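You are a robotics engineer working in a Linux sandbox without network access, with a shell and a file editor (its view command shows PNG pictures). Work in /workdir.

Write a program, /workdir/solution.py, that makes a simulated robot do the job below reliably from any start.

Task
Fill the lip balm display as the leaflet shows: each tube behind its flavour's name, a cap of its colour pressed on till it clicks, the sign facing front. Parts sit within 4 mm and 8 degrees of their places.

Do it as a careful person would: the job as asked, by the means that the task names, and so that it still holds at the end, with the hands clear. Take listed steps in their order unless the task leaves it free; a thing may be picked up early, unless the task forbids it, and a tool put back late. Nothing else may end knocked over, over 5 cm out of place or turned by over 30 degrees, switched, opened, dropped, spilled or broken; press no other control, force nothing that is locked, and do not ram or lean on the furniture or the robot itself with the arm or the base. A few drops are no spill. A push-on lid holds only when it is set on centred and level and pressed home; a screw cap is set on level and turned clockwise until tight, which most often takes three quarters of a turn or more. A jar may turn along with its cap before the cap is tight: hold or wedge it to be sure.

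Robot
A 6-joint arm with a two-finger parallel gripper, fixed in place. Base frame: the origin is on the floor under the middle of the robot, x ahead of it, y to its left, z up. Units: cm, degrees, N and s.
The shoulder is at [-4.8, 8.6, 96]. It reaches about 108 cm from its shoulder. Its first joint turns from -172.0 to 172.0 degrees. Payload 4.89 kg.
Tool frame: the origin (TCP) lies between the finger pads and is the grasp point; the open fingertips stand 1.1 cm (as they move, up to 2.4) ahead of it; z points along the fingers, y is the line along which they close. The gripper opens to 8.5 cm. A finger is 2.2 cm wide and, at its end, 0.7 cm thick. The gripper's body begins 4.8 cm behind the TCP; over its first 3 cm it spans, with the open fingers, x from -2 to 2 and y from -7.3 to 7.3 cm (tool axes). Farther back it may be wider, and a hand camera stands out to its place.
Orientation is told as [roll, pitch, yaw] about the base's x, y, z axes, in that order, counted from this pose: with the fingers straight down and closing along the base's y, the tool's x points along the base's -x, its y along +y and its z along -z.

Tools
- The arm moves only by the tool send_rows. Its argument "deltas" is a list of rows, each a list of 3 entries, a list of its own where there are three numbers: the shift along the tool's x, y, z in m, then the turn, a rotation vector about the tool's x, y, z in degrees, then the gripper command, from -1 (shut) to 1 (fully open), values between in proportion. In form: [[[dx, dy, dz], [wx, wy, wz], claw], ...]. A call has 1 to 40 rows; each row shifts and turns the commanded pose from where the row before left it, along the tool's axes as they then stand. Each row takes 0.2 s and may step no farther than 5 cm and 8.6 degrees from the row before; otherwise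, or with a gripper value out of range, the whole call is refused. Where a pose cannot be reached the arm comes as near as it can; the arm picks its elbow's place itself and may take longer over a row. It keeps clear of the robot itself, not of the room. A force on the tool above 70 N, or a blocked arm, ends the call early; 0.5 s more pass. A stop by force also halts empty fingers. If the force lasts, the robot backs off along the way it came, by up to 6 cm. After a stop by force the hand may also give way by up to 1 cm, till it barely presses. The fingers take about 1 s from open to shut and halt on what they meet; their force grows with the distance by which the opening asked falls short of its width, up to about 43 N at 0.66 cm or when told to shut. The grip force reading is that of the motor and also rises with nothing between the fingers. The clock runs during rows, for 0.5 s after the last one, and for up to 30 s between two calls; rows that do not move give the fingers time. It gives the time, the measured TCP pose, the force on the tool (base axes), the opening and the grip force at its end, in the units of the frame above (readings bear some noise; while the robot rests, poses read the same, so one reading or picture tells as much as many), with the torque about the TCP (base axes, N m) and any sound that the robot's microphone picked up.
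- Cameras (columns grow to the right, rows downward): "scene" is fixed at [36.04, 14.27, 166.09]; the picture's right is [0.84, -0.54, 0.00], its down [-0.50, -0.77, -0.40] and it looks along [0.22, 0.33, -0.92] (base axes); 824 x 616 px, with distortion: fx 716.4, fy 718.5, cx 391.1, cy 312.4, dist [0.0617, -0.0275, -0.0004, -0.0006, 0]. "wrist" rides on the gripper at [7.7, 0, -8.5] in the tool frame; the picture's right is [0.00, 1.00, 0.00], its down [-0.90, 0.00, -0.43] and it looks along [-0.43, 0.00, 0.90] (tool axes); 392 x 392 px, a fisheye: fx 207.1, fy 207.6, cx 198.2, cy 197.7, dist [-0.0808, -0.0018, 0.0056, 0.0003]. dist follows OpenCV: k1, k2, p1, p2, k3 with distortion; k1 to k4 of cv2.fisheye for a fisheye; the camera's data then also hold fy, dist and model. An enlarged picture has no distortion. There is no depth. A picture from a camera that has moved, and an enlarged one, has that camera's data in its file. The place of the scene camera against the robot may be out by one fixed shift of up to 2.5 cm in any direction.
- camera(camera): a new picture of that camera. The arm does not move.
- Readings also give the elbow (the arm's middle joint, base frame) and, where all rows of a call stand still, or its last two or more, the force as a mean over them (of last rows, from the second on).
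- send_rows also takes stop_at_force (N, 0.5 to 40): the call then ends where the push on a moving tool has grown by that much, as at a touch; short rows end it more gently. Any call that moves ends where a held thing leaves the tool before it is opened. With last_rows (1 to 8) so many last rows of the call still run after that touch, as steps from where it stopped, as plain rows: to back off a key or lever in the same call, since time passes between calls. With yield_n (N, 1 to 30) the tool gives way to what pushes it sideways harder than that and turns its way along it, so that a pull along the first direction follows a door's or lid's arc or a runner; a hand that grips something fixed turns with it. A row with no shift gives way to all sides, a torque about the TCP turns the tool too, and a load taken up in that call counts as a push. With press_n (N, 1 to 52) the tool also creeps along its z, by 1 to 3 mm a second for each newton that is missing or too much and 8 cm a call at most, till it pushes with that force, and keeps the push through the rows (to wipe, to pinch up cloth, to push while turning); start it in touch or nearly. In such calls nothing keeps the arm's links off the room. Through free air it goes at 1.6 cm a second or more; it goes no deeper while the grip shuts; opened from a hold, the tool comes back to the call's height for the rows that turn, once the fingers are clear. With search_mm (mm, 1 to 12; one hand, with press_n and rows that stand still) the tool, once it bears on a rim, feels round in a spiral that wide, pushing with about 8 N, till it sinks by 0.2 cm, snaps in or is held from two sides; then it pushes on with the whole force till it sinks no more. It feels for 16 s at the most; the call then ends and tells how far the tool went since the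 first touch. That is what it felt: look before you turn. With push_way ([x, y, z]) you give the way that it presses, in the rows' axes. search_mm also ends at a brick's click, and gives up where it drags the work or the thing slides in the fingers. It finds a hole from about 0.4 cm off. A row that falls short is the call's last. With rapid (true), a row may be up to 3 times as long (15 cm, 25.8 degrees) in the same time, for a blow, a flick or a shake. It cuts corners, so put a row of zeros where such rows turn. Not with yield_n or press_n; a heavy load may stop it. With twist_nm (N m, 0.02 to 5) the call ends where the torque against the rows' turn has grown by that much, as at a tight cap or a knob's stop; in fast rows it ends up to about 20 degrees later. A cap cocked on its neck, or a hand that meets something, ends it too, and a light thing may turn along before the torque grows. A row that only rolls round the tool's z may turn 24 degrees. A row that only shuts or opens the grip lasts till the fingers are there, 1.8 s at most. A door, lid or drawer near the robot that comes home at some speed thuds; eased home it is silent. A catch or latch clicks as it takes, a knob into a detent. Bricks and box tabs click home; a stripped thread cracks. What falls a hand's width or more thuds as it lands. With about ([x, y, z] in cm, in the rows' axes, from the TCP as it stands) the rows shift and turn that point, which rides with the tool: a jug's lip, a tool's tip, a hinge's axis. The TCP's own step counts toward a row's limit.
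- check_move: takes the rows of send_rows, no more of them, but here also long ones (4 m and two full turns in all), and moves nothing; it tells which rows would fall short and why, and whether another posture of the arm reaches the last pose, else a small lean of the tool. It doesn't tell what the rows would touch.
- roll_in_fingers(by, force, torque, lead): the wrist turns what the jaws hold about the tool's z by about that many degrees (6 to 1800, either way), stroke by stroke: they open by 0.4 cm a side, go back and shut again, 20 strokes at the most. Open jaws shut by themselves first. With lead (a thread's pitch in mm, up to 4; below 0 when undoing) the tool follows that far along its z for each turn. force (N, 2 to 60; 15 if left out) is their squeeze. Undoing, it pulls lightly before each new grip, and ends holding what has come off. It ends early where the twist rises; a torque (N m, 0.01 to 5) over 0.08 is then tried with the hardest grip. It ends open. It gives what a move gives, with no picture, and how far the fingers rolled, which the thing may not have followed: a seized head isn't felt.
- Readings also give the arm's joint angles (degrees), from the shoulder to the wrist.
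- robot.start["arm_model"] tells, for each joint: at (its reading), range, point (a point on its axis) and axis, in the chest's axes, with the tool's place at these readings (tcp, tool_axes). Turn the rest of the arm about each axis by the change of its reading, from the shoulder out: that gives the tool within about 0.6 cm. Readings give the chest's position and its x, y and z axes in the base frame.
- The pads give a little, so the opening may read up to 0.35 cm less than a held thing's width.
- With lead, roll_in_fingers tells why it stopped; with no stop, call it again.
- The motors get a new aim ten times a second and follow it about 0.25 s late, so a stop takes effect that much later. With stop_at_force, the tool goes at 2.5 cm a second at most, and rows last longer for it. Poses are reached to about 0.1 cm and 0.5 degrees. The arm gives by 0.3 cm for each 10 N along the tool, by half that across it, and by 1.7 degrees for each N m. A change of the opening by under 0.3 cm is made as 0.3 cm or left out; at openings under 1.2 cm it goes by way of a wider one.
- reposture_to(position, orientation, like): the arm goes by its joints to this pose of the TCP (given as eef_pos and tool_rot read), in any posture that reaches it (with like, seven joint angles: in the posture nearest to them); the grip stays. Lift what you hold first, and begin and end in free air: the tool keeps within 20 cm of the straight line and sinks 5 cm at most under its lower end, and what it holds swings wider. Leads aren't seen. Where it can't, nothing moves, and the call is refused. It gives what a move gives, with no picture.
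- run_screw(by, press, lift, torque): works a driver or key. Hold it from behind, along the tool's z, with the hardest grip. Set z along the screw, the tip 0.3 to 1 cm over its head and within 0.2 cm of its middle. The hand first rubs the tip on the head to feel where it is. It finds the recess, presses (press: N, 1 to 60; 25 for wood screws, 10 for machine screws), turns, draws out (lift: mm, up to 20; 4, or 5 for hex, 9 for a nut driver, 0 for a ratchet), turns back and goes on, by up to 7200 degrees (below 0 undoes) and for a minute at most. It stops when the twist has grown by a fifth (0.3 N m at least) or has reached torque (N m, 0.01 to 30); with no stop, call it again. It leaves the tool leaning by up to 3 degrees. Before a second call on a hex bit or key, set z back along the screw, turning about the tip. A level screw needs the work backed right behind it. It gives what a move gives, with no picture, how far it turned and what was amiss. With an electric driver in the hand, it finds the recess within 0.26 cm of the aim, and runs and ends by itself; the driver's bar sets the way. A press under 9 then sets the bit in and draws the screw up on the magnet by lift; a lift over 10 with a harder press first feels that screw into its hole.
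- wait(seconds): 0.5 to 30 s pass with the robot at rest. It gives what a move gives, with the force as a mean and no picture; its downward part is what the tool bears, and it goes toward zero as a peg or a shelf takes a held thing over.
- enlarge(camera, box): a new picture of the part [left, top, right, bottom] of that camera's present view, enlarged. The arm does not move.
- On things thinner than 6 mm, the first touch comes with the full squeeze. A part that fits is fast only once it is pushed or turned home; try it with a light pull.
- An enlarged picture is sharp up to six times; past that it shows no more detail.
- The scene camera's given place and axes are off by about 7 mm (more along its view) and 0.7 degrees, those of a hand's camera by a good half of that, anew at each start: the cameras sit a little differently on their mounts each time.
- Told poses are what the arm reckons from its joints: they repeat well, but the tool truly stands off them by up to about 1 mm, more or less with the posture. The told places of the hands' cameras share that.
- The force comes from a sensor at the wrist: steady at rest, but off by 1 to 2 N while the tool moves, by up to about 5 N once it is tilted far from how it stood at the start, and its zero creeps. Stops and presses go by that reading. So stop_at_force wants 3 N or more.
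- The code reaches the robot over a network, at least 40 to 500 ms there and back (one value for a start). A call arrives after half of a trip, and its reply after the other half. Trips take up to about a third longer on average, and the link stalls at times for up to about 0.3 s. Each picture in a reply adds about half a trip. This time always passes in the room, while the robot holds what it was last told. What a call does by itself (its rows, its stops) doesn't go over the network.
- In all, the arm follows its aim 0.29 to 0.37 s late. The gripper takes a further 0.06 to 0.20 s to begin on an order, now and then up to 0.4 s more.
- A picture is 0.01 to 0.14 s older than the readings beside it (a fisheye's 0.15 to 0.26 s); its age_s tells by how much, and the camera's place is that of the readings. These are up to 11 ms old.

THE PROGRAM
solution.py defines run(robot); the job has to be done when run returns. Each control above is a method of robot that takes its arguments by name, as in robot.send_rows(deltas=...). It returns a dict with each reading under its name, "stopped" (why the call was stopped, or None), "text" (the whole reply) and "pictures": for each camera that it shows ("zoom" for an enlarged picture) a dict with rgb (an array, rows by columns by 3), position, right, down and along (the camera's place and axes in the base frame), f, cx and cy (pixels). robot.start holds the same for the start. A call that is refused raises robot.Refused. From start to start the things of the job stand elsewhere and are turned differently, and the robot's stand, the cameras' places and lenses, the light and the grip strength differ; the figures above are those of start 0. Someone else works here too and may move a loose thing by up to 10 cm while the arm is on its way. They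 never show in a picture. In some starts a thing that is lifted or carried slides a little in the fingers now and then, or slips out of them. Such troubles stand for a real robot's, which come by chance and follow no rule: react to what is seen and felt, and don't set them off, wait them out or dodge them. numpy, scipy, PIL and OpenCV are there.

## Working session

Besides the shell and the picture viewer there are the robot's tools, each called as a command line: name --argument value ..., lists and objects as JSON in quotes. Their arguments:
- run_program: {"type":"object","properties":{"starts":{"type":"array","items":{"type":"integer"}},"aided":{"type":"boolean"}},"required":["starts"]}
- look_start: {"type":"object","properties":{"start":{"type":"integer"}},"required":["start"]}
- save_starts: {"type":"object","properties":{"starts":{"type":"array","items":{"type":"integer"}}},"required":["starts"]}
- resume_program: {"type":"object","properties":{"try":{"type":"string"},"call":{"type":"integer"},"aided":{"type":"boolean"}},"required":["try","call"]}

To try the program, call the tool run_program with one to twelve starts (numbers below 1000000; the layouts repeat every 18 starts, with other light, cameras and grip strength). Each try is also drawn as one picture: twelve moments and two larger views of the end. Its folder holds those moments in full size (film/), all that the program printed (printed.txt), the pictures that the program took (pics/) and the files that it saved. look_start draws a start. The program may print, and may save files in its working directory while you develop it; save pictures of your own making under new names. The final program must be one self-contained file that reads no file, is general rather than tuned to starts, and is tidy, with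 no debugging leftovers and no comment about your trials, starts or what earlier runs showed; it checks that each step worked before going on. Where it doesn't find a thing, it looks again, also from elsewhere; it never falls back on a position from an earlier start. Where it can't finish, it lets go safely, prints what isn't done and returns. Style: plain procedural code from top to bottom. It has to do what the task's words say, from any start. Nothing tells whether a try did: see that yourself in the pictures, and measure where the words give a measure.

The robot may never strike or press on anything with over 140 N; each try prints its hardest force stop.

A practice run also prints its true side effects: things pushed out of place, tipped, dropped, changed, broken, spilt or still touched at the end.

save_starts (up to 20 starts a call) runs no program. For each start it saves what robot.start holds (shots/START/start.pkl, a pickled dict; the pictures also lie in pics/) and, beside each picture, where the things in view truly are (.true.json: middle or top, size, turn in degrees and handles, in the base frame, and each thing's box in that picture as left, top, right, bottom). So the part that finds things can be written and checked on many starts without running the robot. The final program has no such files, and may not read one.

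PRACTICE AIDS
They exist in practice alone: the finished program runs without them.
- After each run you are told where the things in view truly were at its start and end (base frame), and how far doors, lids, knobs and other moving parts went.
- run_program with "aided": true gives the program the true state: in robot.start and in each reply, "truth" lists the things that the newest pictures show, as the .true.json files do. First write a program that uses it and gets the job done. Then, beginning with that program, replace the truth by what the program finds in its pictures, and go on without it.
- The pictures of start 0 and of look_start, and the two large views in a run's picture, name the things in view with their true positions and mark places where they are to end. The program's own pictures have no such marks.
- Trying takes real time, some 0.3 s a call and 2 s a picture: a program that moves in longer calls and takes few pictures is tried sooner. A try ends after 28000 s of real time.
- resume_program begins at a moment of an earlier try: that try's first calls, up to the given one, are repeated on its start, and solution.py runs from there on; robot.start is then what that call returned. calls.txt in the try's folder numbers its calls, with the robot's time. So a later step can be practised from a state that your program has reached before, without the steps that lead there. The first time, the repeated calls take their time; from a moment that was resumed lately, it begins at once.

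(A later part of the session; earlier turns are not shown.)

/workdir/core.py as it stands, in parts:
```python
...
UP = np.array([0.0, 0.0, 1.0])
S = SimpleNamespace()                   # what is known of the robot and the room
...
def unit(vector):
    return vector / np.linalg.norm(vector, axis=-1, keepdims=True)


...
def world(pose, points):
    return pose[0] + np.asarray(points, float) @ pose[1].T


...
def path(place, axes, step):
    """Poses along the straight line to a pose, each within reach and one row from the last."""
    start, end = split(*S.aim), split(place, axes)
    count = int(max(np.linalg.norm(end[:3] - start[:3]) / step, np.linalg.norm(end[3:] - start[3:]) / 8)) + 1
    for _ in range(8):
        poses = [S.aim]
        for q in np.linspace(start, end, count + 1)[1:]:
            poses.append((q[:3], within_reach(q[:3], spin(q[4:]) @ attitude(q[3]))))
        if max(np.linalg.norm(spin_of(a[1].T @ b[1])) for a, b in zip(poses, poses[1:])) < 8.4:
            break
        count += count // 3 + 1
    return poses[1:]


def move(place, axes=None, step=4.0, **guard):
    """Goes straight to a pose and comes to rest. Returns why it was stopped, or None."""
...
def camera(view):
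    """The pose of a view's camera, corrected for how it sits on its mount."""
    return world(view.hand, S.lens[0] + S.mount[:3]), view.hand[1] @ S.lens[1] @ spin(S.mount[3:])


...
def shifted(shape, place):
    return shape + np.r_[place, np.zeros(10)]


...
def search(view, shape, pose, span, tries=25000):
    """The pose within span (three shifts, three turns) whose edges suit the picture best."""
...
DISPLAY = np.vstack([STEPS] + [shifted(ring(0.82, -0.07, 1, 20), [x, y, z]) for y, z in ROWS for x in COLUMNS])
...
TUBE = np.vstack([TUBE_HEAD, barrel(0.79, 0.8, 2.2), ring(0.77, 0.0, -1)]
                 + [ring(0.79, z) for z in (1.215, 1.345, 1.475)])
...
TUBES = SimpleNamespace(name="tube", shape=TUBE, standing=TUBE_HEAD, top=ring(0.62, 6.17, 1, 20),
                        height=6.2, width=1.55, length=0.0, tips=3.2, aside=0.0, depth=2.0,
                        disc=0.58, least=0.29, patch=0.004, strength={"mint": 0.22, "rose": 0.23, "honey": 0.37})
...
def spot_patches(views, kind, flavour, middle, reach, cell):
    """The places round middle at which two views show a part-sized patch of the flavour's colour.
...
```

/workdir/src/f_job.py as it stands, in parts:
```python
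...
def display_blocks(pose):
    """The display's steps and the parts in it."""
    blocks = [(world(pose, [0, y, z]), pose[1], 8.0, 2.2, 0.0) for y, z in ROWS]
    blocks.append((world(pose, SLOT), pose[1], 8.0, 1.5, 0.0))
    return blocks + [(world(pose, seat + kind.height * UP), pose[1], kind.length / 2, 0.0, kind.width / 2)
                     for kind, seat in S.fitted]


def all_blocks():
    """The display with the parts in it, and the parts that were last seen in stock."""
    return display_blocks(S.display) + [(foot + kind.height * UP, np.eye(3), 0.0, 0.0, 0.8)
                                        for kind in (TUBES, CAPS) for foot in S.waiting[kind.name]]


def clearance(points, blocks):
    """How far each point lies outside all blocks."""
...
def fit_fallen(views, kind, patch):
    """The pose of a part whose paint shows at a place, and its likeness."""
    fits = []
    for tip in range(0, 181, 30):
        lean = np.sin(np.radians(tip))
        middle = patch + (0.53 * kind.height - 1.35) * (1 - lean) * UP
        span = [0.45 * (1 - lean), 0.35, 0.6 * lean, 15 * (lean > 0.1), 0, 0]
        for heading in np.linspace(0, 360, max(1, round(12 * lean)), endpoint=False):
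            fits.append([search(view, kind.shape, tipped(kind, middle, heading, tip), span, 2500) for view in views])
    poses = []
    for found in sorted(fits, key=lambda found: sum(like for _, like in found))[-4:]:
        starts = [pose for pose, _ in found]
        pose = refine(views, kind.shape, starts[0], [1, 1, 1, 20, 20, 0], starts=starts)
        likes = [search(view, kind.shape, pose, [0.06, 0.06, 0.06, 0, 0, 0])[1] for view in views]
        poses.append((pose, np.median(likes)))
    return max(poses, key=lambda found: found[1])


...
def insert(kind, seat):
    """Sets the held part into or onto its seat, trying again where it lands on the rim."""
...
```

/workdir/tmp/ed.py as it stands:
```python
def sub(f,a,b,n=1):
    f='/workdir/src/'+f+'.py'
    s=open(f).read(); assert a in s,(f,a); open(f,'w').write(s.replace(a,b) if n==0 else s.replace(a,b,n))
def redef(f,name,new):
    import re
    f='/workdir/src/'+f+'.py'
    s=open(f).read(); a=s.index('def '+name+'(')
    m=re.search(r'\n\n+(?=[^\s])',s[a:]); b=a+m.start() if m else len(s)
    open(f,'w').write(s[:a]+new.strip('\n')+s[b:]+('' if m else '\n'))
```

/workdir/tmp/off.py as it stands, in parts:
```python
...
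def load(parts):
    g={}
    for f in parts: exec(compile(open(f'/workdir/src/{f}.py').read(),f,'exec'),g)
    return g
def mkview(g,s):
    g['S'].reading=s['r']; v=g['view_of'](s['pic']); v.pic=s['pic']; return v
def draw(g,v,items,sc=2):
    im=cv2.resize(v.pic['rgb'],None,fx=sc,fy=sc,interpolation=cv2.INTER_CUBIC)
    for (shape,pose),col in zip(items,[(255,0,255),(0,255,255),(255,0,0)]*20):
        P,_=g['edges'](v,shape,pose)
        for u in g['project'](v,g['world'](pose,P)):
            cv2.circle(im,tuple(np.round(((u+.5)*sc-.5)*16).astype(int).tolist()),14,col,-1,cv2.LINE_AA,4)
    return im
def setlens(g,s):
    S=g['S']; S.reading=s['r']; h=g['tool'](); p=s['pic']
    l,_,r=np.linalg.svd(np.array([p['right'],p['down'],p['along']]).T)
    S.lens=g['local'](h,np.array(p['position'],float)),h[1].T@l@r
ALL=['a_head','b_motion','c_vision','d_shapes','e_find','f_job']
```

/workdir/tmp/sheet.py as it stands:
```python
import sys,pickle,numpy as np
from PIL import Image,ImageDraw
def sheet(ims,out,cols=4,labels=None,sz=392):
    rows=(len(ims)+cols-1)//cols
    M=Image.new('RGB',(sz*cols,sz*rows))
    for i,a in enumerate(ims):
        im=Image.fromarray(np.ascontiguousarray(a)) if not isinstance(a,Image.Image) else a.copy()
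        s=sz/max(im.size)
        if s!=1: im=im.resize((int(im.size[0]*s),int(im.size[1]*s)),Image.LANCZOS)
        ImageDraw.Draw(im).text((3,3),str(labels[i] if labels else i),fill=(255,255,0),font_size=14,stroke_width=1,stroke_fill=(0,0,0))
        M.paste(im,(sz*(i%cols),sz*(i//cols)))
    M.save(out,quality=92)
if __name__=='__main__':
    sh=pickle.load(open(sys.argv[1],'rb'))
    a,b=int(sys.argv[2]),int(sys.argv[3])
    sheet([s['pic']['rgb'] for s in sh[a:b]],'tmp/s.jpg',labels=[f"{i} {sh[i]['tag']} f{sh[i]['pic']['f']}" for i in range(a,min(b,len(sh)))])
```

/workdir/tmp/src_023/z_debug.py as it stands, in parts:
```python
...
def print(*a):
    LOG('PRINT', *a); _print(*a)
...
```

```bash
cd /workdir && cat src/z_debug.py src/y_inject.py src/y_test.py; cat tmp/show.py tmp/x3.py; grep -n "" runs/024_start27/log.txt | tail -40 | cut -c1-200
```

```text
# ======== development wrapper
import pickle, time, traceback, sys
DB = SimpleNamespace(shots=[], log=[], step='', fits=[], truth=None)
def LOG(*a):
    DB.log.append(f"{S.reading['time_s']:.0f} " + ' '.join(str(np.round(x, 2).tolist()) if isinstance(x, (np.ndarray, float, np.floating)) else str(x) for x in a))
def _wrap(name, after):
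    f = globals()[name]
    def w(*a, **k):
        r = f(*a, **k); after(r, *a, **k); return r
    globals()[name] = w
def _view(v, pic):
    v.n = len(DB.shots); v.pic = pic
    DB.shots.append(dict(tag=DB.step + ' ' + sys._getframe(3).f_code.co_name, pic=pic, r={k: x for k, x in S.reading.items() if k not in ('pictures', 'truth', 'text', 'arm_model')}, truth=DB.truth, mount=np.array(S.mount), fits=[], held=S.held, display=getattr(S, 'display', None), white=S.white))
_wrap('view_of', _view)
def _sname(shape): return next((n for n, x in globals().items() if x is shape and n.isupper()), '?')
def _loc(r, view, shape, pose, span):
    DB.shots[view.n]['fits'].append((_sname(shape) if _sname(shape) != '?' else shape, r[0], r[1], pose, span))
    if span[4] == 10 or list(span) == [0.1, 0.03, 0.07, 0, 1, 0]: DB.shots[view.n]['fits'].pop(); return
    LOG(f'  #{view.n}', sys._getframe(2).f_code.co_name, _sname(shape), 'like', float(r[1]), 'at', r[0][0], 'd', local(pose, r[0][0]), 'rot', np.round(spin_of(pose[1].T @ r[0][1]), 1))
_wrap('locate', _loc)
def _sink(r, depth, force, step=0.1):
    LOG('  sink', float(depth), force, r, 'z', S.reading['eef_pos'][2], 'foot', held_foot() if S.held else '', 'F', S.reading['contact_force'], 'open', S.reading['opening'], S.heard)
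_wrap('sink', _sink)
_wrap('settle', lambda r, p, a, h, t: LOG('  settle', world(tool(), h * UP) - world((p, a), h * UP), spin_of(tool()[1] @ a.T), 'stretch', float(posture(p, a)[0])))
_wrap('take', lambda r, kind, foot, h, t, *f: LOG('  took', foot, 'head', float(h), 'tilt', t, 'open', S.reading['opening'], S.reading['gripper_force']))
def _true_held():
    t = [x for x in DB.truth or [] if 'centre' in x and np.linalg.norm(np.array(x['centre']) - tool()[0]) < 5]
    return [(x['name'], np.round(local(tool(), np.array(x['centre'])), 1).tolist(), x.get('tilt')) for x in t]
_wrap('measure_held', lambda r, v, k: LOG('  held', S.held[0], np.round(spin_of(S.held[1] @ attitude(0, S.tilt)), 1), _true_held()))
_wrap('centre_on_fingers', lambda r: LOG('  mount', S.mount))
_wrap('measure_entry', lambda r, k, s: LOG('  entry', r if r is None else (np.round(r, 2).tolist(), np.round(local(S.display, r) - s, 2).tolist()), _true_held() if k is SIGNS else ''))
_wrap('spot_parts', lambda r, v, k, m, rad: LOG(f'  #{v.n} parts', ' '.join(f"{n[0]}({p[0]:.0f},{p[1]:.0f})" for n, p in r)))
def _send(r, poses, **g):
    if (r and 'as much as was asked' not in r) or S.reading.get('heard') not in (None, 'snap') and 'snap' not in str(S.reading.get('heard')): LOG('  !!send', r, S.reading.get('heard'), S.reading['eef_pos'], S.reading['opening'])
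_wrap('send', _send)
def _near_truth(p, r=2.5):
    return [(x['name'], x['centre'], x.get('tilt'), x.get('yaw')) for x in DB.truth or [] if np.linalg.norm(np.array(x['centre']) - p) < r]
_wrap('examine', lambda r, k, f, gs: LOG(f'  #{len(DB.shots) - 1} examine', gs, '->', r and (np.round(r[0], 2).tolist(), round(r[1]), round(r[2])), _near_truth(gs)))
_wrap('fit_fallen', lambda r, v, k, p: LOG('  fallen like', float(r[1])))
_wrap('pinch_from_above', lambda r, k, m, a, ms: LOG('  plan', r[0][0] - m, 'head', round(bearing(-r[0][1][:, 0])), 'z', r[0][1][:, 2], 'open', float(r[1]), 'clear', float(clearance(world(r[0], hand_points(r[1])), all_blocks()).min())))
_wrap('free_place', lambda r: LOG(f'  #{len(DB.shots) - 1} free', r[0], float(r[1])))
_wrap('capped', lambda r, f, s: LOG(f'  #{len(DB.shots) - 1} capped', r))
_wrap('secure', lambda r, k, f, s: LOG('  secure', r, S.heard))
_wrap('shift', lambda r, h, w, p, gl: LOG('  shifted', h[0], float(w), 'to', gl[0], np.round(gl[1][:, 2], 2)))
_wrap('stand_up', lambda r, k, f, n, c: LOG('  STOOD', r))
_wrap('press_home', lambda r, k, s: LOG('  pressed', S.heard))
_fit = fit
def fit(kind, flavour, seat):
    DB.step = f"{kind.name[0]}{flavour[0]}{seat[1]:.0f}"; LOG('==', DB.step)
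    r = _fit(kind, flavour, seat); LOG('  ->', r); return r
_print = print
def print(*a):
    LOG('PRINT', *a); _print(*a)
class _Robot:
    def __init__(s, r): s.r = r; s.start = r.start; s.Refused = r.Refused
    def __getattr__(s, n):
        f = getattr(s.r, n)
        def w(**k):
            r = f(**k)
            if n in ('camera', 'enlarge'): DB.truth = r.get('truth')
            return r
        return w
_run = run
def run(robot):
    t0 = time.time()
    try: _run(_Robot(robot))
    except Exception: _print(traceback.format_exc()[-700:])
    DB.step = 'end'
    try: travel(*front_view(-2, 27)); look(on_display(0, 0, 7), 11)
    except Exception: pass
    _print('real', round(time.time() - t0), 'cpu', round(time.process_time()))
    open('log.txt', 'w').write('\n'.join(DB.log) + '\n'); pickle.dump(DB.shots, open('shots.pkl', 'wb'))


# ======== practice only: drops on purpose
import random
INJ = SimpleNamespace(armed=False, rows=None, rng=None, events=[])
_send0 = send
def send(poses, **guard):
    if S.held is not None and INJ.rows is not None and INJ.armed and 'stop_at_force' not in guard:
        if len(poses) > INJ.rows:
            k = INJ.rows; INJ.rows = None
            claw = 2 * 2.3 / FULL_OPEN - 1
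            rows = []
            for i, pose in enumerate(poses[:k + 5][:40]):
                rows.append([(local(S.aim, pose[0]) / 100).tolist(), spin_of(S.aim[1].T @ pose[1]).tolist(), -1.0 if i < k else claw])
                S.aim = pose
            S.robot.send_rows(deltas=rows)
            _send0([S.aim] * 3)
            S.aim = tool()
            LOG('  DROP at', S.aim[0], 'foot', held_foot())
            return 'stopped in row 1: the held thing left the tool'
        INJ.rows -= len(poses)
    return _send0(poses, **guard)
_take0 = take
def take(*a, **k):
    INJ.armed = False
    r = _take0(*a, **k)
    INJ.armed = True
    return r


_fit0 = fit
def fit(kind, flavour, seat):
    if INJ.rng is None: INJ.rng = random.Random(int(S.display[0][0] * 100000))
    key = tuple(seat[:2])
    if key in INJ.events: return
    drop = kind is not SIGNS and INJ.rng.random() < 0.22
    INJ.rows = (INJ.rng.randint(4, 18)) if drop else None
    try: _fit0(kind, flavour, seat)
    except LookupError as t:
        print('FAILED', t); INJ.events.append(key)
        if S.held is not None: put_back(kind)
        S.let_go = None; S.fallen.clear()
_shift0 = shift
def shift(*a):
    INJ.rows = None
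    return _shift0(*a)
import sys,pickle
sys.path.insert(0,'/workdir/tmp')
from off import *
g=load(ALL)
raw='raw' in sys.argv
ims=[];labs=[]
for a in sys.argv[1:]:
    if a=='raw': continue
    if not a.lstrip('-').isdigit():
        d=sorted(glob.glob('runs/'+a.replace(':','*_start')))[-1]
        sh=pickle.load(open(d+'/shots.pkl','rb')); setlens(g,sh[0]); name=a; continue
    i=int(a); s=sh[i]; g['S'].mount=s['mount']; v=mkview(g,s)
    ims.append(draw(g,v,[] if raw else [(g[f[0]] if isinstance(f[0],str) else f[0],f[1]) for f in s['fits'] if f[4][4]!=10]))
    labs.append(f"{name} #{i} {s['tag']}")
n=len(ims); cols=min(n,3) if n<=6 else 4
sheet(ims,'tmp/s.jpg',cols=cols,labels=labs,sz=440 if n<=6 else 360)
from rc import *
from multiprocessing import Pool
def one(k):
    r=C[k]; views=setup(r,'w'); kind=KINDS[r['kind']]; t=r['truth']; c=np.array(t['centre'])
    t0=time.time(); near=r['near']
    ps=spot_patches(views,kind,r['flavour'],at_height(near,S.table+4.2),(40,3.8),0.25)
    n0=len(ps)
    ps=[p for p in ps if clearance(p,all_blocks())>-0.3 and (p[2]<S.table+4.2 or np.abs(local(S.display,p)[:2]).max()<9)]
    hit=[i for i,p in enumerate(ps) if np.hypot(*(p-c)[:2])<1.3 and abs(p[2]-c[2])<2.8]
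    return f"{k} {kind.name} {r['flavour']} t{t['tilt']} dist {np.hypot(*(near-c)[:2]):.0f} n {n0} {len(ps)} hit {hit[:2]} {[(ps[i]-c).round(1).tolist() for i in hit[:1]]} {time.time()-t0:.0f}s"
if __name__=='__main__':
    for o in Pool(2).map(one,range(len(C))): print(o)
392:1624   sink 3.0 5 False z 76.6 foot  F [-1.2, 1.5, 1.5] open 2.77 
393:1647   sink 3.5 4 True z 76.61 foot [45.64, 46.47, 74.07] F [-2.2, 0.1, 1.9] open 1.55 
394:1652   shifted [46.31, 47.6, 76.46] 2.8 to [45.66, 46.48, 74.02] [0.0, 0.0, 1.0]
395:1665   fallen like 0.69
396:1665   #254 examine [45.66, 46.48, 74.92] -> ([45.7, 46.2, 74.72], 66, 2) [('green cap', [45.5, 46.3, 74.9], 0, -136.0)]
397:1665   STOOD [45.7, 46.2, 73.82]
398:1681   #255 pick_round CAP like 0.45 at [45.64, 46.28, 73.96] d [-0.05, 0.07, 0.14] rot [0.0, 0.0, 0.0]
399:1684   settle [-0.02, 0.04, -0.02] [-0.06, 0.08, -0.05] stretch 50.15
400:1687   sink 3.39 8 False z 76.73 foot  F [-1.0, 0.1, 1.0] open 2.84 
401:1692   took [45.64, 46.28, 73.96] head 39.85 tilt 0 open 1.58 43.2
402:1696   #256 locate_display ? like 0.56 at [65.82, 46.38, 74.08] d [0.01, -0.02, 0.06] rot [0.0, 0.0, 0.1]
403:1700   #257 measure_entry TUBE_HEAD like 0.57 at [59.25, 50.36, 75.49] d [-0.06, 0.11, 0.02] rot [0.1, -0.1, 0.0]
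404:1700   #257 measure_held CAP like 0.5 at [59.13, 50.32, 84.95] d [0.04, 0.02, -0.05] rot [0.0, 0.3, -0.0]
405:1700   held [-0.11, 0.02, 2.81] [0.0, 0.2, -0.0] [('green cap', [0.0, 0.1, 1.9], 1)]
406:1700   entry ([59.24, 50.37, 81.69], [-0.07, 0.1, 1.32]) 
407:1707   settle [-0.0, 0.02, 0.02] [-0.14, -0.15, -0.1] stretch 63.22
408:1712   sink 2.0 4 True z 83.16 foot [59.31, 50.38, 80.35] F [-0.6, 0.2, 2.0] open 1.58 
409:1716   sink 1.6 26 True z 83.03 foot [59.36, 50.44, 80.22] F [-0.9, 0.4, 3.2] open 1.58 snap
410:1719   #258 stands_at CAP like 0.45 at [59.36, 50.39, 80.2] d [-0.07, 0.23, -0.18] rot [-0.0, -0.0, -0.0]
411:1719   secure True snap
412:1719   -> None
413:1719 == cr-6
414:1725   #259 parts r(55,29) h(47,31)
415:1734   #260 pick_round CAP like 0.59 at [54.63, 28.72, 74.36] d [0.07, 0.06, -0.1] rot [0.0, 0.0, 0.0]
416:1735   settle [-0.03, -0.08, -0.1] [0.08, 0.12, 0.05] stretch 45.76
417:1738   sink 3.55 8 False z 77.19 foot  F [-1.1, 0.1, 1.3] open 2.77 snap
418:1743   took [54.63, 28.72, 74.36] head 9.95 tilt 0 open 1.55 42.5
419:1747   #261 locate_display ? like 0.51 at [65.85, 46.35, 74.02] d [0.03, 0.02, -0.05] rot [0.0, 0.0, -0.1]
420:1751   #262 measure_entry TUBE_HEAD like 0.62 at [60.01, 45.37, 75.5] d [-0.03, -0.02, 0.08] rot [-0.0, -0.0, 0.0]
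421:1751   #262 measure_held CAP like 0.27 at [59.98, 45.43, 84.97] d [0.02, 0.0, -0.04] rot [-0.0, 0.0, -0.0]
422:1751   held [-0.09, 0.0, 2.84] [0.1, -0.1, 0.1] [('pink cap', [0.0, 0.1, 1.9], 0)]
423:1751   entry ([60.01, 45.37, 81.7], [-0.03, -0.02, 1.38]) 
424:1763   settle [-0.01, 0.03, 0.0] [0.05, 0.13, 0.18] stretch 60.63
425:1768   sink 2.0 4 True z 83.24 foot [60.05, 45.4, 80.4] F [-1.1, 0.5, 2.2] open 1.52 
426:1772   sink 1.6 26 True z 83.12 foot [60.14, 45.42, 80.28] F [-0.8, 0.2, 4.7] open 1.52 snap
427:1775   #263 stands_at CAP like 0.42 at [60.08, 45.41, 80.39] d [-0.06, 0.05, 0.07] rot [0.4, 0.0, 0.0]
428:1775   secure True snap
429:1775   -> None
430:1775 == ch-6
431:1775   -> None
```

```bash
cd /workdir && grep -n -E "examine|DROP|PRINT|fallen like" runs/024_start27/log.txt | head -30 | cut -c1-260; python3 tmp/show.py raw 024:27 95 96 97; cat tmp/off.py; cat tmp/rc.py
```

```text
180:569   DROP at [65.22, 41.16, 94.84] foot [65.2, 41.18, 89.3]
182:569 PRINT Trying again: stopped in row 1: the held thing left the tool.
192:611   #85 examine [65.22, 41.16, 77.01] -> None []
193:628   fallen like 0.25
194:628   #91 examine [55.72, 7.41, 75.91] -> None []
195:641   fallen like 0.2
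196:641   #94 examine [56.72, 9.91, 75.41] -> None []
197:657   fallen like 0.31
198:657   #97 examine [56.47, 53.91, 74.41] -> None [('honey lip balm', [56.2, 54.3, 74.8], 90, -91.0)]
199:680   fallen like 0.24
200:680   #103 examine [59.14, 39.93, 75.41] -> None []
201:702   fallen like 0.27
202:702   #109 examine [59.49, 91.99, 74.41] -> None []
203:726   fallen like 0.32
204:726   #115 examine [55.45, 52.08, 77.41] -> None []
205:747   fallen like 0.25
206:747   #121 examine [59.55, 89.89, 76.41] -> None []
307:1090   fallen like 0.13
308:1090   #154 examine [65.22, 41.16, 77.01] -> None []
309:1112   fallen like 0.21
310:1112   #160 examine [55.72, 7.16, 75.41] -> None []
311:1126   fallen like 0.23
312:1126   #163 examine [56.72, 9.91, 74.91] -> None []
313:1141   fallen like 0.32
314:1141   #166 examine [56.47, 53.91, 74.41] -> None [('honey lip balm', [56.2, 54.3, 74.8], 90, -91.0)]
315:1154   fallen like 0.08
316:1154   #169 examine [69.47, 43.41, 76.91] -> None []
317:1178   fallen like 0.23
318:1178   #175 examine [58.89, 39.93, 75.91] -> None []
319:1200   fallen like 0.28
import pickle,sys,glob,os,time
import numpy as np,cv2
sys.path.insert(0,'/workdir/tmp')
from sheet import sheet
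np.set_printoptions(suppress=True,linewidth=200,precision=3)
def load(parts):
    g={}
    for f in parts: exec(compile(open(f'/workdir/src/{f}.py').read(),f,'exec'),g)
    return g
def mkview(g,s):
    g['S'].reading=s['r']; v=g['view_of'](s['pic']); v.pic=s['pic']; return v
def draw(g,v,items,sc=2):
    im=cv2.resize(v.pic['rgb'],None,fx=sc,fy=sc,interpolation=cv2.INTER_CUBIC)
    for (shape,pose),col in zip(items,[(255,0,255),(0,255,255),(255,0,0)]*20):
        P,_=g['edges'](v,shape,pose)
        for u in g['project'](v,g['world'](pose,P)):
            cv2.circle(im,tuple(np.round(((u+.5)*sc-.5)*16).astype(int).tolist()),14,col,-1,cv2.LINE_AA,4)
    return im
def setlens(g,s):
    S=g['S']; S.reading=s['r']; h=g['tool'](); p=s['pic']
    l,_,r=np.linalg.svd(np.array([p['right'],p['down'],p['along']]).T)
    S.lens=g['local'](h,np.array(p['position'],float)),h[1].T@l@r
ALL=['a_head','b_motion','c_vision','d_shapes','e_find','f_job']
import sys
sys.path.insert(0,'/workdir/tmp')
from off import *
cv2.setNumThreads(1)
g=load(ALL); globals().update({k:v for k,v in g.items() if not k.startswith('__')})
R=pickle.load(open('/workdir/tmp/recs.pkl','rb')); C=[r for r in R if r['c']]
KINDS={'tube':TUBES,'cap':CAPS,'sign':SIGNS}
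def setup(r,key):
    setlens(g,r['first']); s=r[key][0]; S.mount=s['mount']; S.white=s['white']; S.display=s['display']; S.table=S.display[0][2]
    S.fitted=[(KINDS[k],p) for k,p in r['fitted']]; S.waiting=r['waiting']
    S.shoulder=np.array(r['first']['r']['chest position'])+SHOULDER
    return [mkview(g,s) for s in r[key]]
def true_axis(t):
    return tipped(TUBES,np.zeros(3),t['yaw']-90,t['tilt'])[1][:,2]
```

View /workdir/tmp/s.jpg

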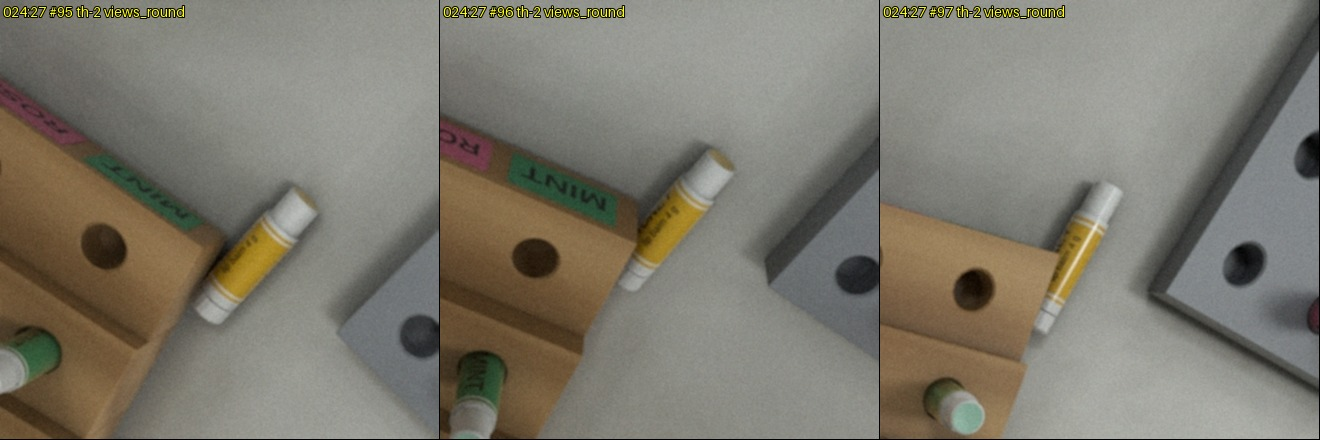

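```bash
cd /workdir && cat > tmp/x9.py <<'EOF'
import sys
sys.path.insert(0,'/workdir/tmp')
from off import *
g=load(ALL); globals().update({k:v for k,v in g.items() if not k.startswith('__')})
sh=pickle.load(open('runs/024_start27/shots.pkl','rb')); setlens(g,sh[0])
s=sh[95]; S.mount=s['mount']; S.white=s['white']; S.display=s['display']; S.table=S.display[0][2]; S.fitted=[]; S.waiting={'tube':[],'cap':[]}
views=[mkview(g,sh[i]) for i in (95,96,97)]
guess=np.array([56.47, 53.91, 74.41])
ps=spot_patches(views,TUBES,'honey',guess,(5,3),0.1); print(ps)
pose,like=fit_fallen(views,TUBES,min(ps,key=lambda p:np.linalg.norm(p-guess)))
print(world(pose,3.1*UP),pose[1][:,2],like,[search(v,TUBE,pose,[.06,.06,.06,0,0,0])[1] for v in views])
sheet([draw(g,v,[(TUBE,pose)]) for v in views],'tmp/s.jpg',cols=3,labels=['']*3,sz=500)
EOF
python3 tmp/x9.py; cat tmp/x2.py
```

```text
[array([56.47, 54.21, 75.01])]
[56.264 54.158 74.774] [-1.     0.016 -0.017] 0.3052255668633399 [np.float64(0.37577164731921925), np.float64(0.3052255668633399), np.float64(0.3038440698983419)]
from rc import *
from multiprocessing import Pool
def one(k):
    r=C[k]; views=setup(r,'c'); kind=KINDS[r['kind']]; t=r['truth']; c=np.array(t['centre'])
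    if len(sys.argv)>1 and sys.argv[1]=='neg': kind=TUBES if kind is CAPS else CAPS
    guess=c+np.random.default_rng(k).uniform(-.5,.5,3)
    if kind is TUBES and t['tilt']<30: guess[2]-=1.5
    t0=time.time()
    ps=spot_patches(views,kind,r['flavour'],guess,(5,2.4),0.1)
    if not ps: return f'{k} nopatch'
    p=min(ps,key=lambda p:np.linalg.norm(p-guess))
    pose,like=fit_fallen(views,kind,p)
    middle, axis = world(pose, kind.height / 2 * UP), pose[1][:, 2]
    raw=np.degrees(np.arccos(axis[2]))
    if kind is CAPS: axis=top_of_cap(views,middle,axis)
    return f"{k} {kind.name} {r['flavour']} t{t['tilt']} h{wrap(t['yaw']-90):.0f} | like {like:.2f} d {(middle-c).round(1)} tip {np.degrees(np.arccos(axis[2])):.0f} ({raw:.0f}) h{bearing(axis):.0f} {time.time()-t0:.0f}s"
if __name__=='__main__':
    for o in Pool(2).map(one,range(len(C))): print(o)
```

View /workdir/tmp/s.jpg

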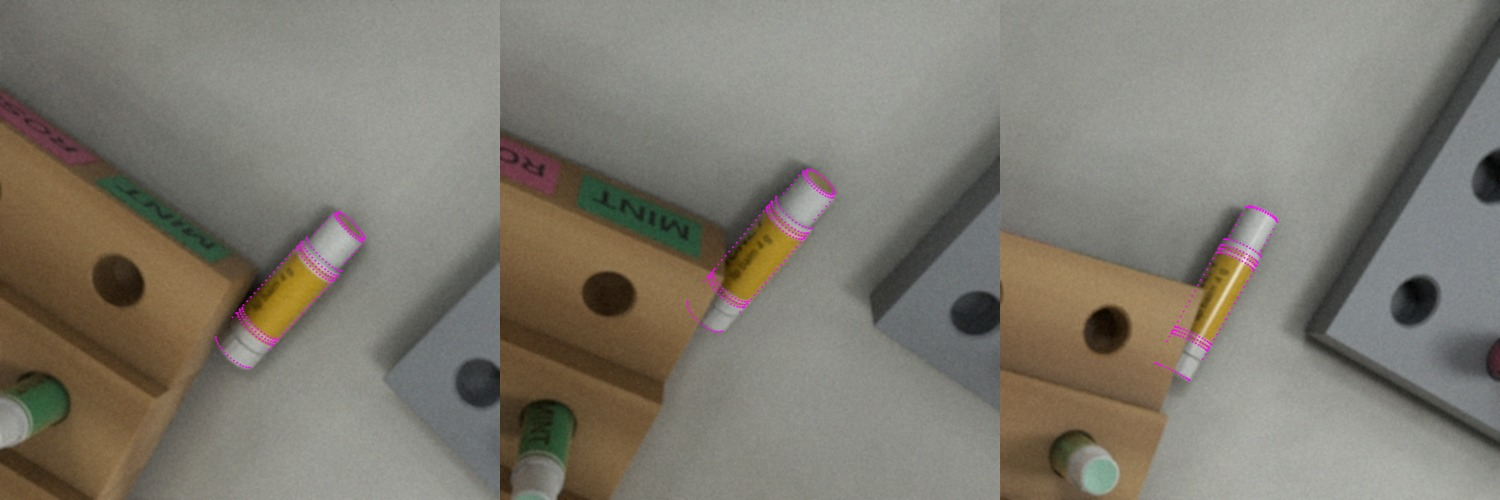

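```bash
cd /workdir && cat tmp/ed.py; (time python3 tmp/x2.py) > tmp/x2_before.txt 2>&1; cat tmp/x2_before.txt | cut -c1-120
```

```text
def sub(f,a,b,n=1):
    f='/workdir/src/'+f+'.py'
    s=open(f).read(); assert a in s,(f,a); open(f,'w').write(s.replace(a,b) if n==0 else s.replace(a,b,n))
def redef(f,name,new):
    import re
    f='/workdir/src/'+f+'.py'
    s=open(f).read(); a=s.index('def '+name+'(')
    m=re.search(r'\n\n+(?=[^\s])',s[a:]); b=a+m.start() if m else len(s)
    open(f,'w').write(s[:a]+new.strip('\n')+s[b:]+('' if m else '\n'))
0 tube mint t0 h-174 | like 0.59 d [ 0.1 -0.   0.2] tip 0 (0) h-144 6s
1 cap mint t90 h87 | like 0.58 d [-0.  -0.1  0.1] tip 93 (87) h85 4s
2 cap mint t180 h177 | like 0.57 d [ 0. -0.  0.] tip 179 (1) h124 5s
3 tube mint t0 h-106 | like 0.55 d [0.1 0.  0.1] tip 0 (0) h-115 6s
4 tube honey t89 h-117 | like 0.57 d [0. 0. 0.] tip 90 (90) h65 6s
5 cap mint t90 h91 | like 0.68 d [-0.   0.   0.1] tip 91 (91) h91 5s
6 tube mint t0 h-147 | like 0.64 d [-0.  -0.   0.1] tip 1 (1) h-176 7s
7 tube rose t89 h-116 | like 0.65 d [ 0.1  0.  -0.2] tip 90 (90) h63 6s
8 cap mint t90 h-174 | like 0.72 d [ 0.1 -0.  -0. ] tip 90 (90) h5 4s
9 tube mint t90 h96 | like 0.66 d [ 0.1  0.1 -0.1] tip 90 (90) h96 6s
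10 tube rose t78 h142 | like 0.65 d [0.  0.  0.1] tip 81 (81) h17 6s
11 cap mint t0 h-164 | like 0.76 d [-0.   0.  -0.1] tip 1 (179) h105 4s
12 tube mint t90 h-92 | like 0.51 d [ 0.1  0.  -0.1] tip 89 (89) h-92 7s
13 tube rose t21 h-104 | like 0.40 d [ 0.  -0.3  0.2] tip 29 (29) h100 6s
14 cap mint t0 h174 | like 0.92 d [ 0.1  0.1 -0.1] tip 0 (180) h-121 4s
15 cap rose t180 h-89 | like 0.75 d [ 0. -0.  0.] tip 179 (1) h-173 4s
16 tube mint t0 h-119 | like 0.63 d [-0.   0.   0.1] tip 0 (0) h-140 6s
17 cap mint t90 h177 | like 0.56 d [-0.1 -0.1  0. ] tip 88 (92) h-1 4s
18 cap rose t90 h-173 | like 0.62 d [-0.1  0.1  0. ] tip 92 (88) h-172 5s
19 tube mint t0 h-151 | like 0.56 d [0.  0.1 0.3] tip 2 (2) h-147 6s
20 tube honey t0 h-74 | like 0.58 d [-0.1  0.   0.1] tip 1 (1) h32 6s
21 cap mint t0 h179 | like 0.70 d [ 0.   0.1 -0.2] tip 0 (180) h75 5s
22 tube honey t0 h-71 | like 0.58 d [-0.  0.  0.] tip 0 (0) h-103 6s
23 cap rose t90 h-4 | like 0.43 d [0.  0.  0.1] tip 92 (88) h179 4s
24 tube mint t90 h39 | like 0.41 d [ 0.5  0.2 -0.8] tip 93 (93) h41 6s
25 tube honey t0 h111 | like 0.68 d [-0.  -0.1  0.2] tip 0 (0) h164 6s
26 cap mint t90 h-176 | like 0.50 d [ 0.  -0.  -0.1] tip 94 (94) h-174 4s
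27 cap mint t0 h152 | like 0.70 d [ 0.   0.  -0.2] tip 1 (179) h94 5s
28 tube rose t90 h78 | like 0.59 d [ 0.  -0.1  0. ] tip 90 (90) h-103 6s
29 tube honey t90 h39 | like 0.63 d [-0.  0. -0.] tip 91 (91) h39 5s
30 cap mint t0 h156 | like 0.63 d [-0.  -0.  -0.1] tip 0 (180) h-60 4s
31 tube rose t90 h-82 | like 0.51 d [ 0.1 -0.1 -0.1] tip 90 (90) h-82 6s
32 tube honey t0 h173 | like 0.53 d [ 0.  -0.1  0.1] tip 0 (0) h126 7s
33 cap rose t0 h164 | like 0.71 d [ 0.1 -0.  -0.2] tip 1 (179) h73 4s
34 tube mint t106 h159 | like 0.47 d [ 0.1 -0.1 -0.2] tip 112 (112) h169 6s
35 tube honey t0 h-70 | like 0.55 d [ 0.  -0.1  0.1] tip 0 (0) h-65 5s
36 cap mint t90 h3 | like 0.50 d [ 0.1 -0.  -0. ] tip 91 (91) h-177 4s
37 tube mint t90 h159 | like 0.48 d [ 0.  -0.1 -0.1] tip 89 (89) h159 5s
38 tube rose t90 h166 | like 0.48 d [-0.  -0.1 -0.1] tip 91 (91) h-14 5s
39 tube honey t90 h38 | like 0.39 d [ 0.  -0.1 -0. ] tip 91 (91) h39 6s
40 cap mint t90 h-125 | like 0.56 d [ 0.  -0.1 -0.2] tip 91 (89) h-125 4s

real	2m2.979s
user	3m38.631s
sys	0m1.112s
```

```bash
cd /workdir && diff -r src tmp/src_023 | grep -c '^[<>]'; grep -n "unhidden\|def display_shape\|def fit_fallen\|def astray" src/f_job.py; ls -la src; ls runs | tail -5
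```

```text
163
34:def display_shape(view, pose):
334:def fit_fallen(views, kind, patch):
361:def astray(place):
total 104
drwxr-xr-x 2 agent agent  4096 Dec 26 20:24 .
drwxr-xr-x 8 agent agent  4096 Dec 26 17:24 ..
-rw-r--r-- 1 agent agent  1391 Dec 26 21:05 a_head.py
-rw-r--r-- 1 agent agent  6539 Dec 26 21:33 b_motion.py
-rw-r--r-- 1 agent agent 10847 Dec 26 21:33 c_vision.py
-rw-r--r-- 1 agent agent  3169 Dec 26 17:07 collect0.py
-rw-r--r-- 1 agent agent  3092 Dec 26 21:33 d_shapes.py
-rw-r--r-- 1 agent agent  6276 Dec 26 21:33 e_find.py
-rw-r--r-- 1 agent agent 33379 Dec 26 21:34 f_job.py
-rw-r--r-- 1 agent agent  2700 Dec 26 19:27 y_collect.py
-rw-r--r-- 1 agent agent  1036 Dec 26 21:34 y_inject.py
-rw-r--r-- 1 agent agent   575 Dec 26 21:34 y_test.py
-rw-r--r-- 1 agent agent  5053 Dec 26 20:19 z_debug.py
023_start515
024_start27
024_start28
024_start29
024_start30
```

```bash
cd /workdir && cp -r src tmp/src_024 && python3 - <<'EOF'
import sys; sys.path.insert(0,'tmp')
from ed import *
redef('f_job','display_shape','''
def unhidden(view, shape, pose, display):
    """Those edges of a shape that neither the display at its pose nor a part in it hides."""
    points = world(pose, shape[:, :3])[:, None]
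    rays = points + unit(camera(view)[0] - points) * np.arange(0.4, 10, 0.4)[:, None]
    return shape[clearance(rays, display_blocks(display)).min(1) > 0]


def display_shape(view, pose):
    """The edges of the display and of the parts in it that a view can show."""
    return unhidden(view, np.vstack([DISPLAY] + [shifted(kind.top, seat) for kind, seat in S.fitted]), pose, pose)
''')
sub('f_job','''        likes = [search(view, kind.shape, pose, [0.06, 0.06, 0.06, 0, 0, 0])[1] for view in views]
''','''        likes = [max(search(view, shape, pose, [0.06, 0.06, 0.06, 0, 0, 0])[1]
                     for shape in (kind.shape, unhidden(view, kind.shape, pose, S.display))) for view in views]
''')
redef('f_job','astray','''
def astray(place):
    """Whether a place is near the work, yet clear of the parts in the display and in stock."""
    parts = [block for block in all_blocks() if block[4] > 0]
    return np.linalg.norm(place - S.display[0]) < 40 and clearance(place, parts) > 0
''')
sub('b_motion','''            break
        count += count // 3 + 1
    return poses[1:]
''','''            return poses[1:]
        count += count // 3 + 1
    raise RuntimeError("there is no smooth way to the pose")
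''')
EOF
python3 tmp/x9.py; python3 tmp/x2.py > tmp/x2_after.txt; paste <(cut -d'|' -f1,2 tmp/x2_before.txt | sed -E 's/ d \[.*//') <(cut -d'|' -f2 tmp/x2_after.txt) | head -41 | cut -c1-120
```

```text
[array([56.47, 54.21, 75.01])]
[56.264 54.158 74.774] [-1.     0.016 -0.017] 0.37577164731921925 [np.float64(0.37577164731921925), np.float64(0.3052255668633399), np.float64(0.3038440698983419)]
0 tube mint t0 h-174 | like 0.59	 like 0.59 d [ 0.1 -0.   0.2] tip 0 (0) h-144 7s
1 cap mint t90 h87 | like 0.58	 like 0.58 d [-0.  -0.1  0.1] tip 93 (87) h85 5s
2 cap mint t180 h177 | like 0.57	 like 0.62 d [ 0. -0.  0.] tip 179 (1) h124 5s
3 tube mint t0 h-106 | like 0.55	 like 0.55 d [0.1 0.  0.1] tip 0 (0) h-115 6s
4 tube honey t89 h-117 | like 0.57	 like 0.57 d [0. 0. 0.] tip 90 (90) h65 6s
5 cap mint t90 h91 | like 0.68	 like 0.68 d [-0.   0.   0.1] tip 91 (91) h91 5s
6 tube mint t0 h-147 | like 0.64	 like 0.74 d [-0.  -0.   0.1] tip 1 (1) h-176 7s
7 tube rose t89 h-116 | like 0.65	 like 0.65 d [ 0.1  0.  -0.2] tip 90 (90) h63 7s
8 cap mint t90 h-174 | like 0.72	 like 0.72 d [ 0.1 -0.  -0. ] tip 90 (90) h5 5s
9 tube mint t90 h96 | like 0.66	 like 0.66 d [ 0.1  0.1 -0.1] tip 90 (90) h96 6s
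10 tube rose t78 h142 | like 0.65	 like 0.65 d [0.  0.  0.1] tip 81 (81) h17 7s
11 cap mint t0 h-164 | like 0.76	 like 0.76 d [-0.   0.  -0.1] tip 1 (179) h105 5s
12 tube mint t90 h-92 | like 0.51	 like 0.51 d [ 0.1  0.  -0.1] tip 89 (89) h-92 7s
13 tube rose t21 h-104 | like 0.40	 like 0.40 d [ 0.  -0.3  0.2] tip 29 (29) h100 7s
14 cap mint t0 h174 | like 0.92	 like 0.92 d [ 0.1  0.1 -0.1] tip 0 (180) h-121 5s
15 cap rose t180 h-89 | like 0.75	 like 0.77 d [ 0. -0.  0.] tip 179 (1) h-173 5s
16 tube mint t0 h-119 | like 0.63	 like 0.63 d [-0.   0.   0.1] tip 0 (0) h-140 6s
17 cap mint t90 h177 | like 0.56	 like 0.56 d [-0.1 -0.1  0. ] tip 88 (92) h-1 4s
18 cap rose t90 h-173 | like 0.62	 like 0.62 d [-0.1  0.1  0. ] tip 92 (88) h-172 5s
19 tube mint t0 h-151 | like 0.56	 like 0.59 d [0.  0.1 0.3] tip 2 (2) h-147 7s
20 tube honey t0 h-74 | like 0.58	 like 0.58 d [-0.1  0.   0.1] tip 1 (1) h32 7s
21 cap mint t0 h179 | like 0.70	 like 0.70 d [ 0.   0.1 -0.2] tip 0 (180) h75 5s
22 tube honey t0 h-71 | like 0.58	 like 0.63 d [-0.  0.  0.] tip 0 (0) h-103 7s
23 cap rose t90 h-4 | like 0.43	 like 0.43 d [0.  0.  0.1] tip 92 (88) h179 5s
24 tube mint t90 h39 | like 0.41	 like 0.49 d [ 0.3  0.2 -0.2] tip 91 (91) h39 6s
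25 tube honey t0 h111 | like 0.68	 like 0.68 d [-0.  -0.1  0.2] tip 0 (0) h164 6s
26 cap mint t90 h-176 | like 0.50	 like 0.50 d [ 0.  -0.  -0.1] tip 94 (94) h-174 4s
27 cap mint t0 h152 | like 0.70	 like 0.70 d [ 0.   0.  -0.2] tip 1 (179) h94 5s
28 tube rose t90 h78 | like 0.59	 like 0.59 d [ 0.  -0.1  0. ] tip 90 (90) h-103 6s
29 tube honey t90 h39 | like 0.63	 like 0.63 d [-0.  0. -0.] tip 91 (91) h39 6s
30 cap mint t0 h156 | like 0.63	 like 0.63 d [-0.  -0.  -0.1] tip 0 (180) h-60 5s
31 tube rose t90 h-82 | like 0.51	 like 0.51 d [ 0.1 -0.1 -0.1] tip 90 (90) h-82 6s
32 tube honey t0 h173 | like 0.53	 like 0.59 d [ 0.  -0.1  0.1] tip 0 (0) h126 7s
33 cap rose t0 h164 | like 0.71	 like 0.71 d [ 0.1 -0.  -0.2] tip 1 (179) h73 5s
34 tube mint t106 h159 | like 0.47	 like 0.47 d [ 0.1 -0.1 -0.2] tip 112 (112) h169 7s
35 tube honey t0 h-70 | like 0.55	 like 0.61 d [ 0.  -0.1  0.1] tip 0 (0) h-65 7s
36 cap mint t90 h3 | like 0.50	 like 0.50 d [ 0.1 -0.  -0. ] tip 91 (91) h-177 5s
37 tube mint t90 h159 | like 0.48	 like 0.48 d [ 0.  -0.1 -0.1] tip 89 (89) h159 7s
38 tube rose t90 h166 | like 0.48	 like 0.48 d [-0.  -0.1 -0.1] tip 91 (91) h-14 6s
39 tube honey t90 h38 | like 0.39	 like 0.39 d [ 0.  -0.1 -0. ] tip 91 (91) h39 6s
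40 cap mint t90 h-125 | like 0.56	 like 0.56 d [ 0.  -0.1 -0.2] tip 91 (89) h-125 4s
```

```bash
cd /workdir && python3 tmp/x2.py neg | grep -v nopatch | cut -c1-100 | sort -t'|' -k2 | tail -12
```

```text
10 cap rose t78 h142 | like 0.44 d [-0.8 -0.4  0.5] tip 88 (88) h102 4s
0 cap mint t0 h-174 | like 0.46 d [ 0. -0. -2.] tip 3 (177) h169 4s
29 cap honey t90 h39 | like 0.47 d [ 0.4  0.2 -1.1] tip 81 (81) h-48 4s
24 cap mint t90 h39 | like 0.47 d [ 0.9  0.6 -0.2] tip 92 (88) h-138 5s
19 cap mint t0 h-151 | like 0.49 d [ 0.2  0.2 -1.5] tip 29 (151) h-143 4s
22 cap honey t0 h-71 | like 0.51 d [ 0.   0.  -2.3] tip 177 (177) h16 4s
9 cap mint t90 h96 | like 0.51 d [ 0.5  0.4 -1.2] tip 116 (116) h-169 4s
20 cap honey t0 h-74 | like 0.53 d [ 0.1  0.1 -1.7] tip 32 (148) h-130 4s
3 cap mint t0 h-106 | like 0.54 d [ 0.1  0.  -2.1] tip 4 (176) h-141 4s
25 cap honey t0 h111 | like 0.54 d [-0.  -0.1 -2.1] tip 1 (179) h-174 5s
16 cap mint t0 h-119 | like 0.60 d [-0.1  0.  -2.2] tip 4 (176) h-144 4s
6 cap mint t0 h-147 | like 0.62 d [ 4.1 -0.3  3.2] tip 100 (100) h79 4s
```

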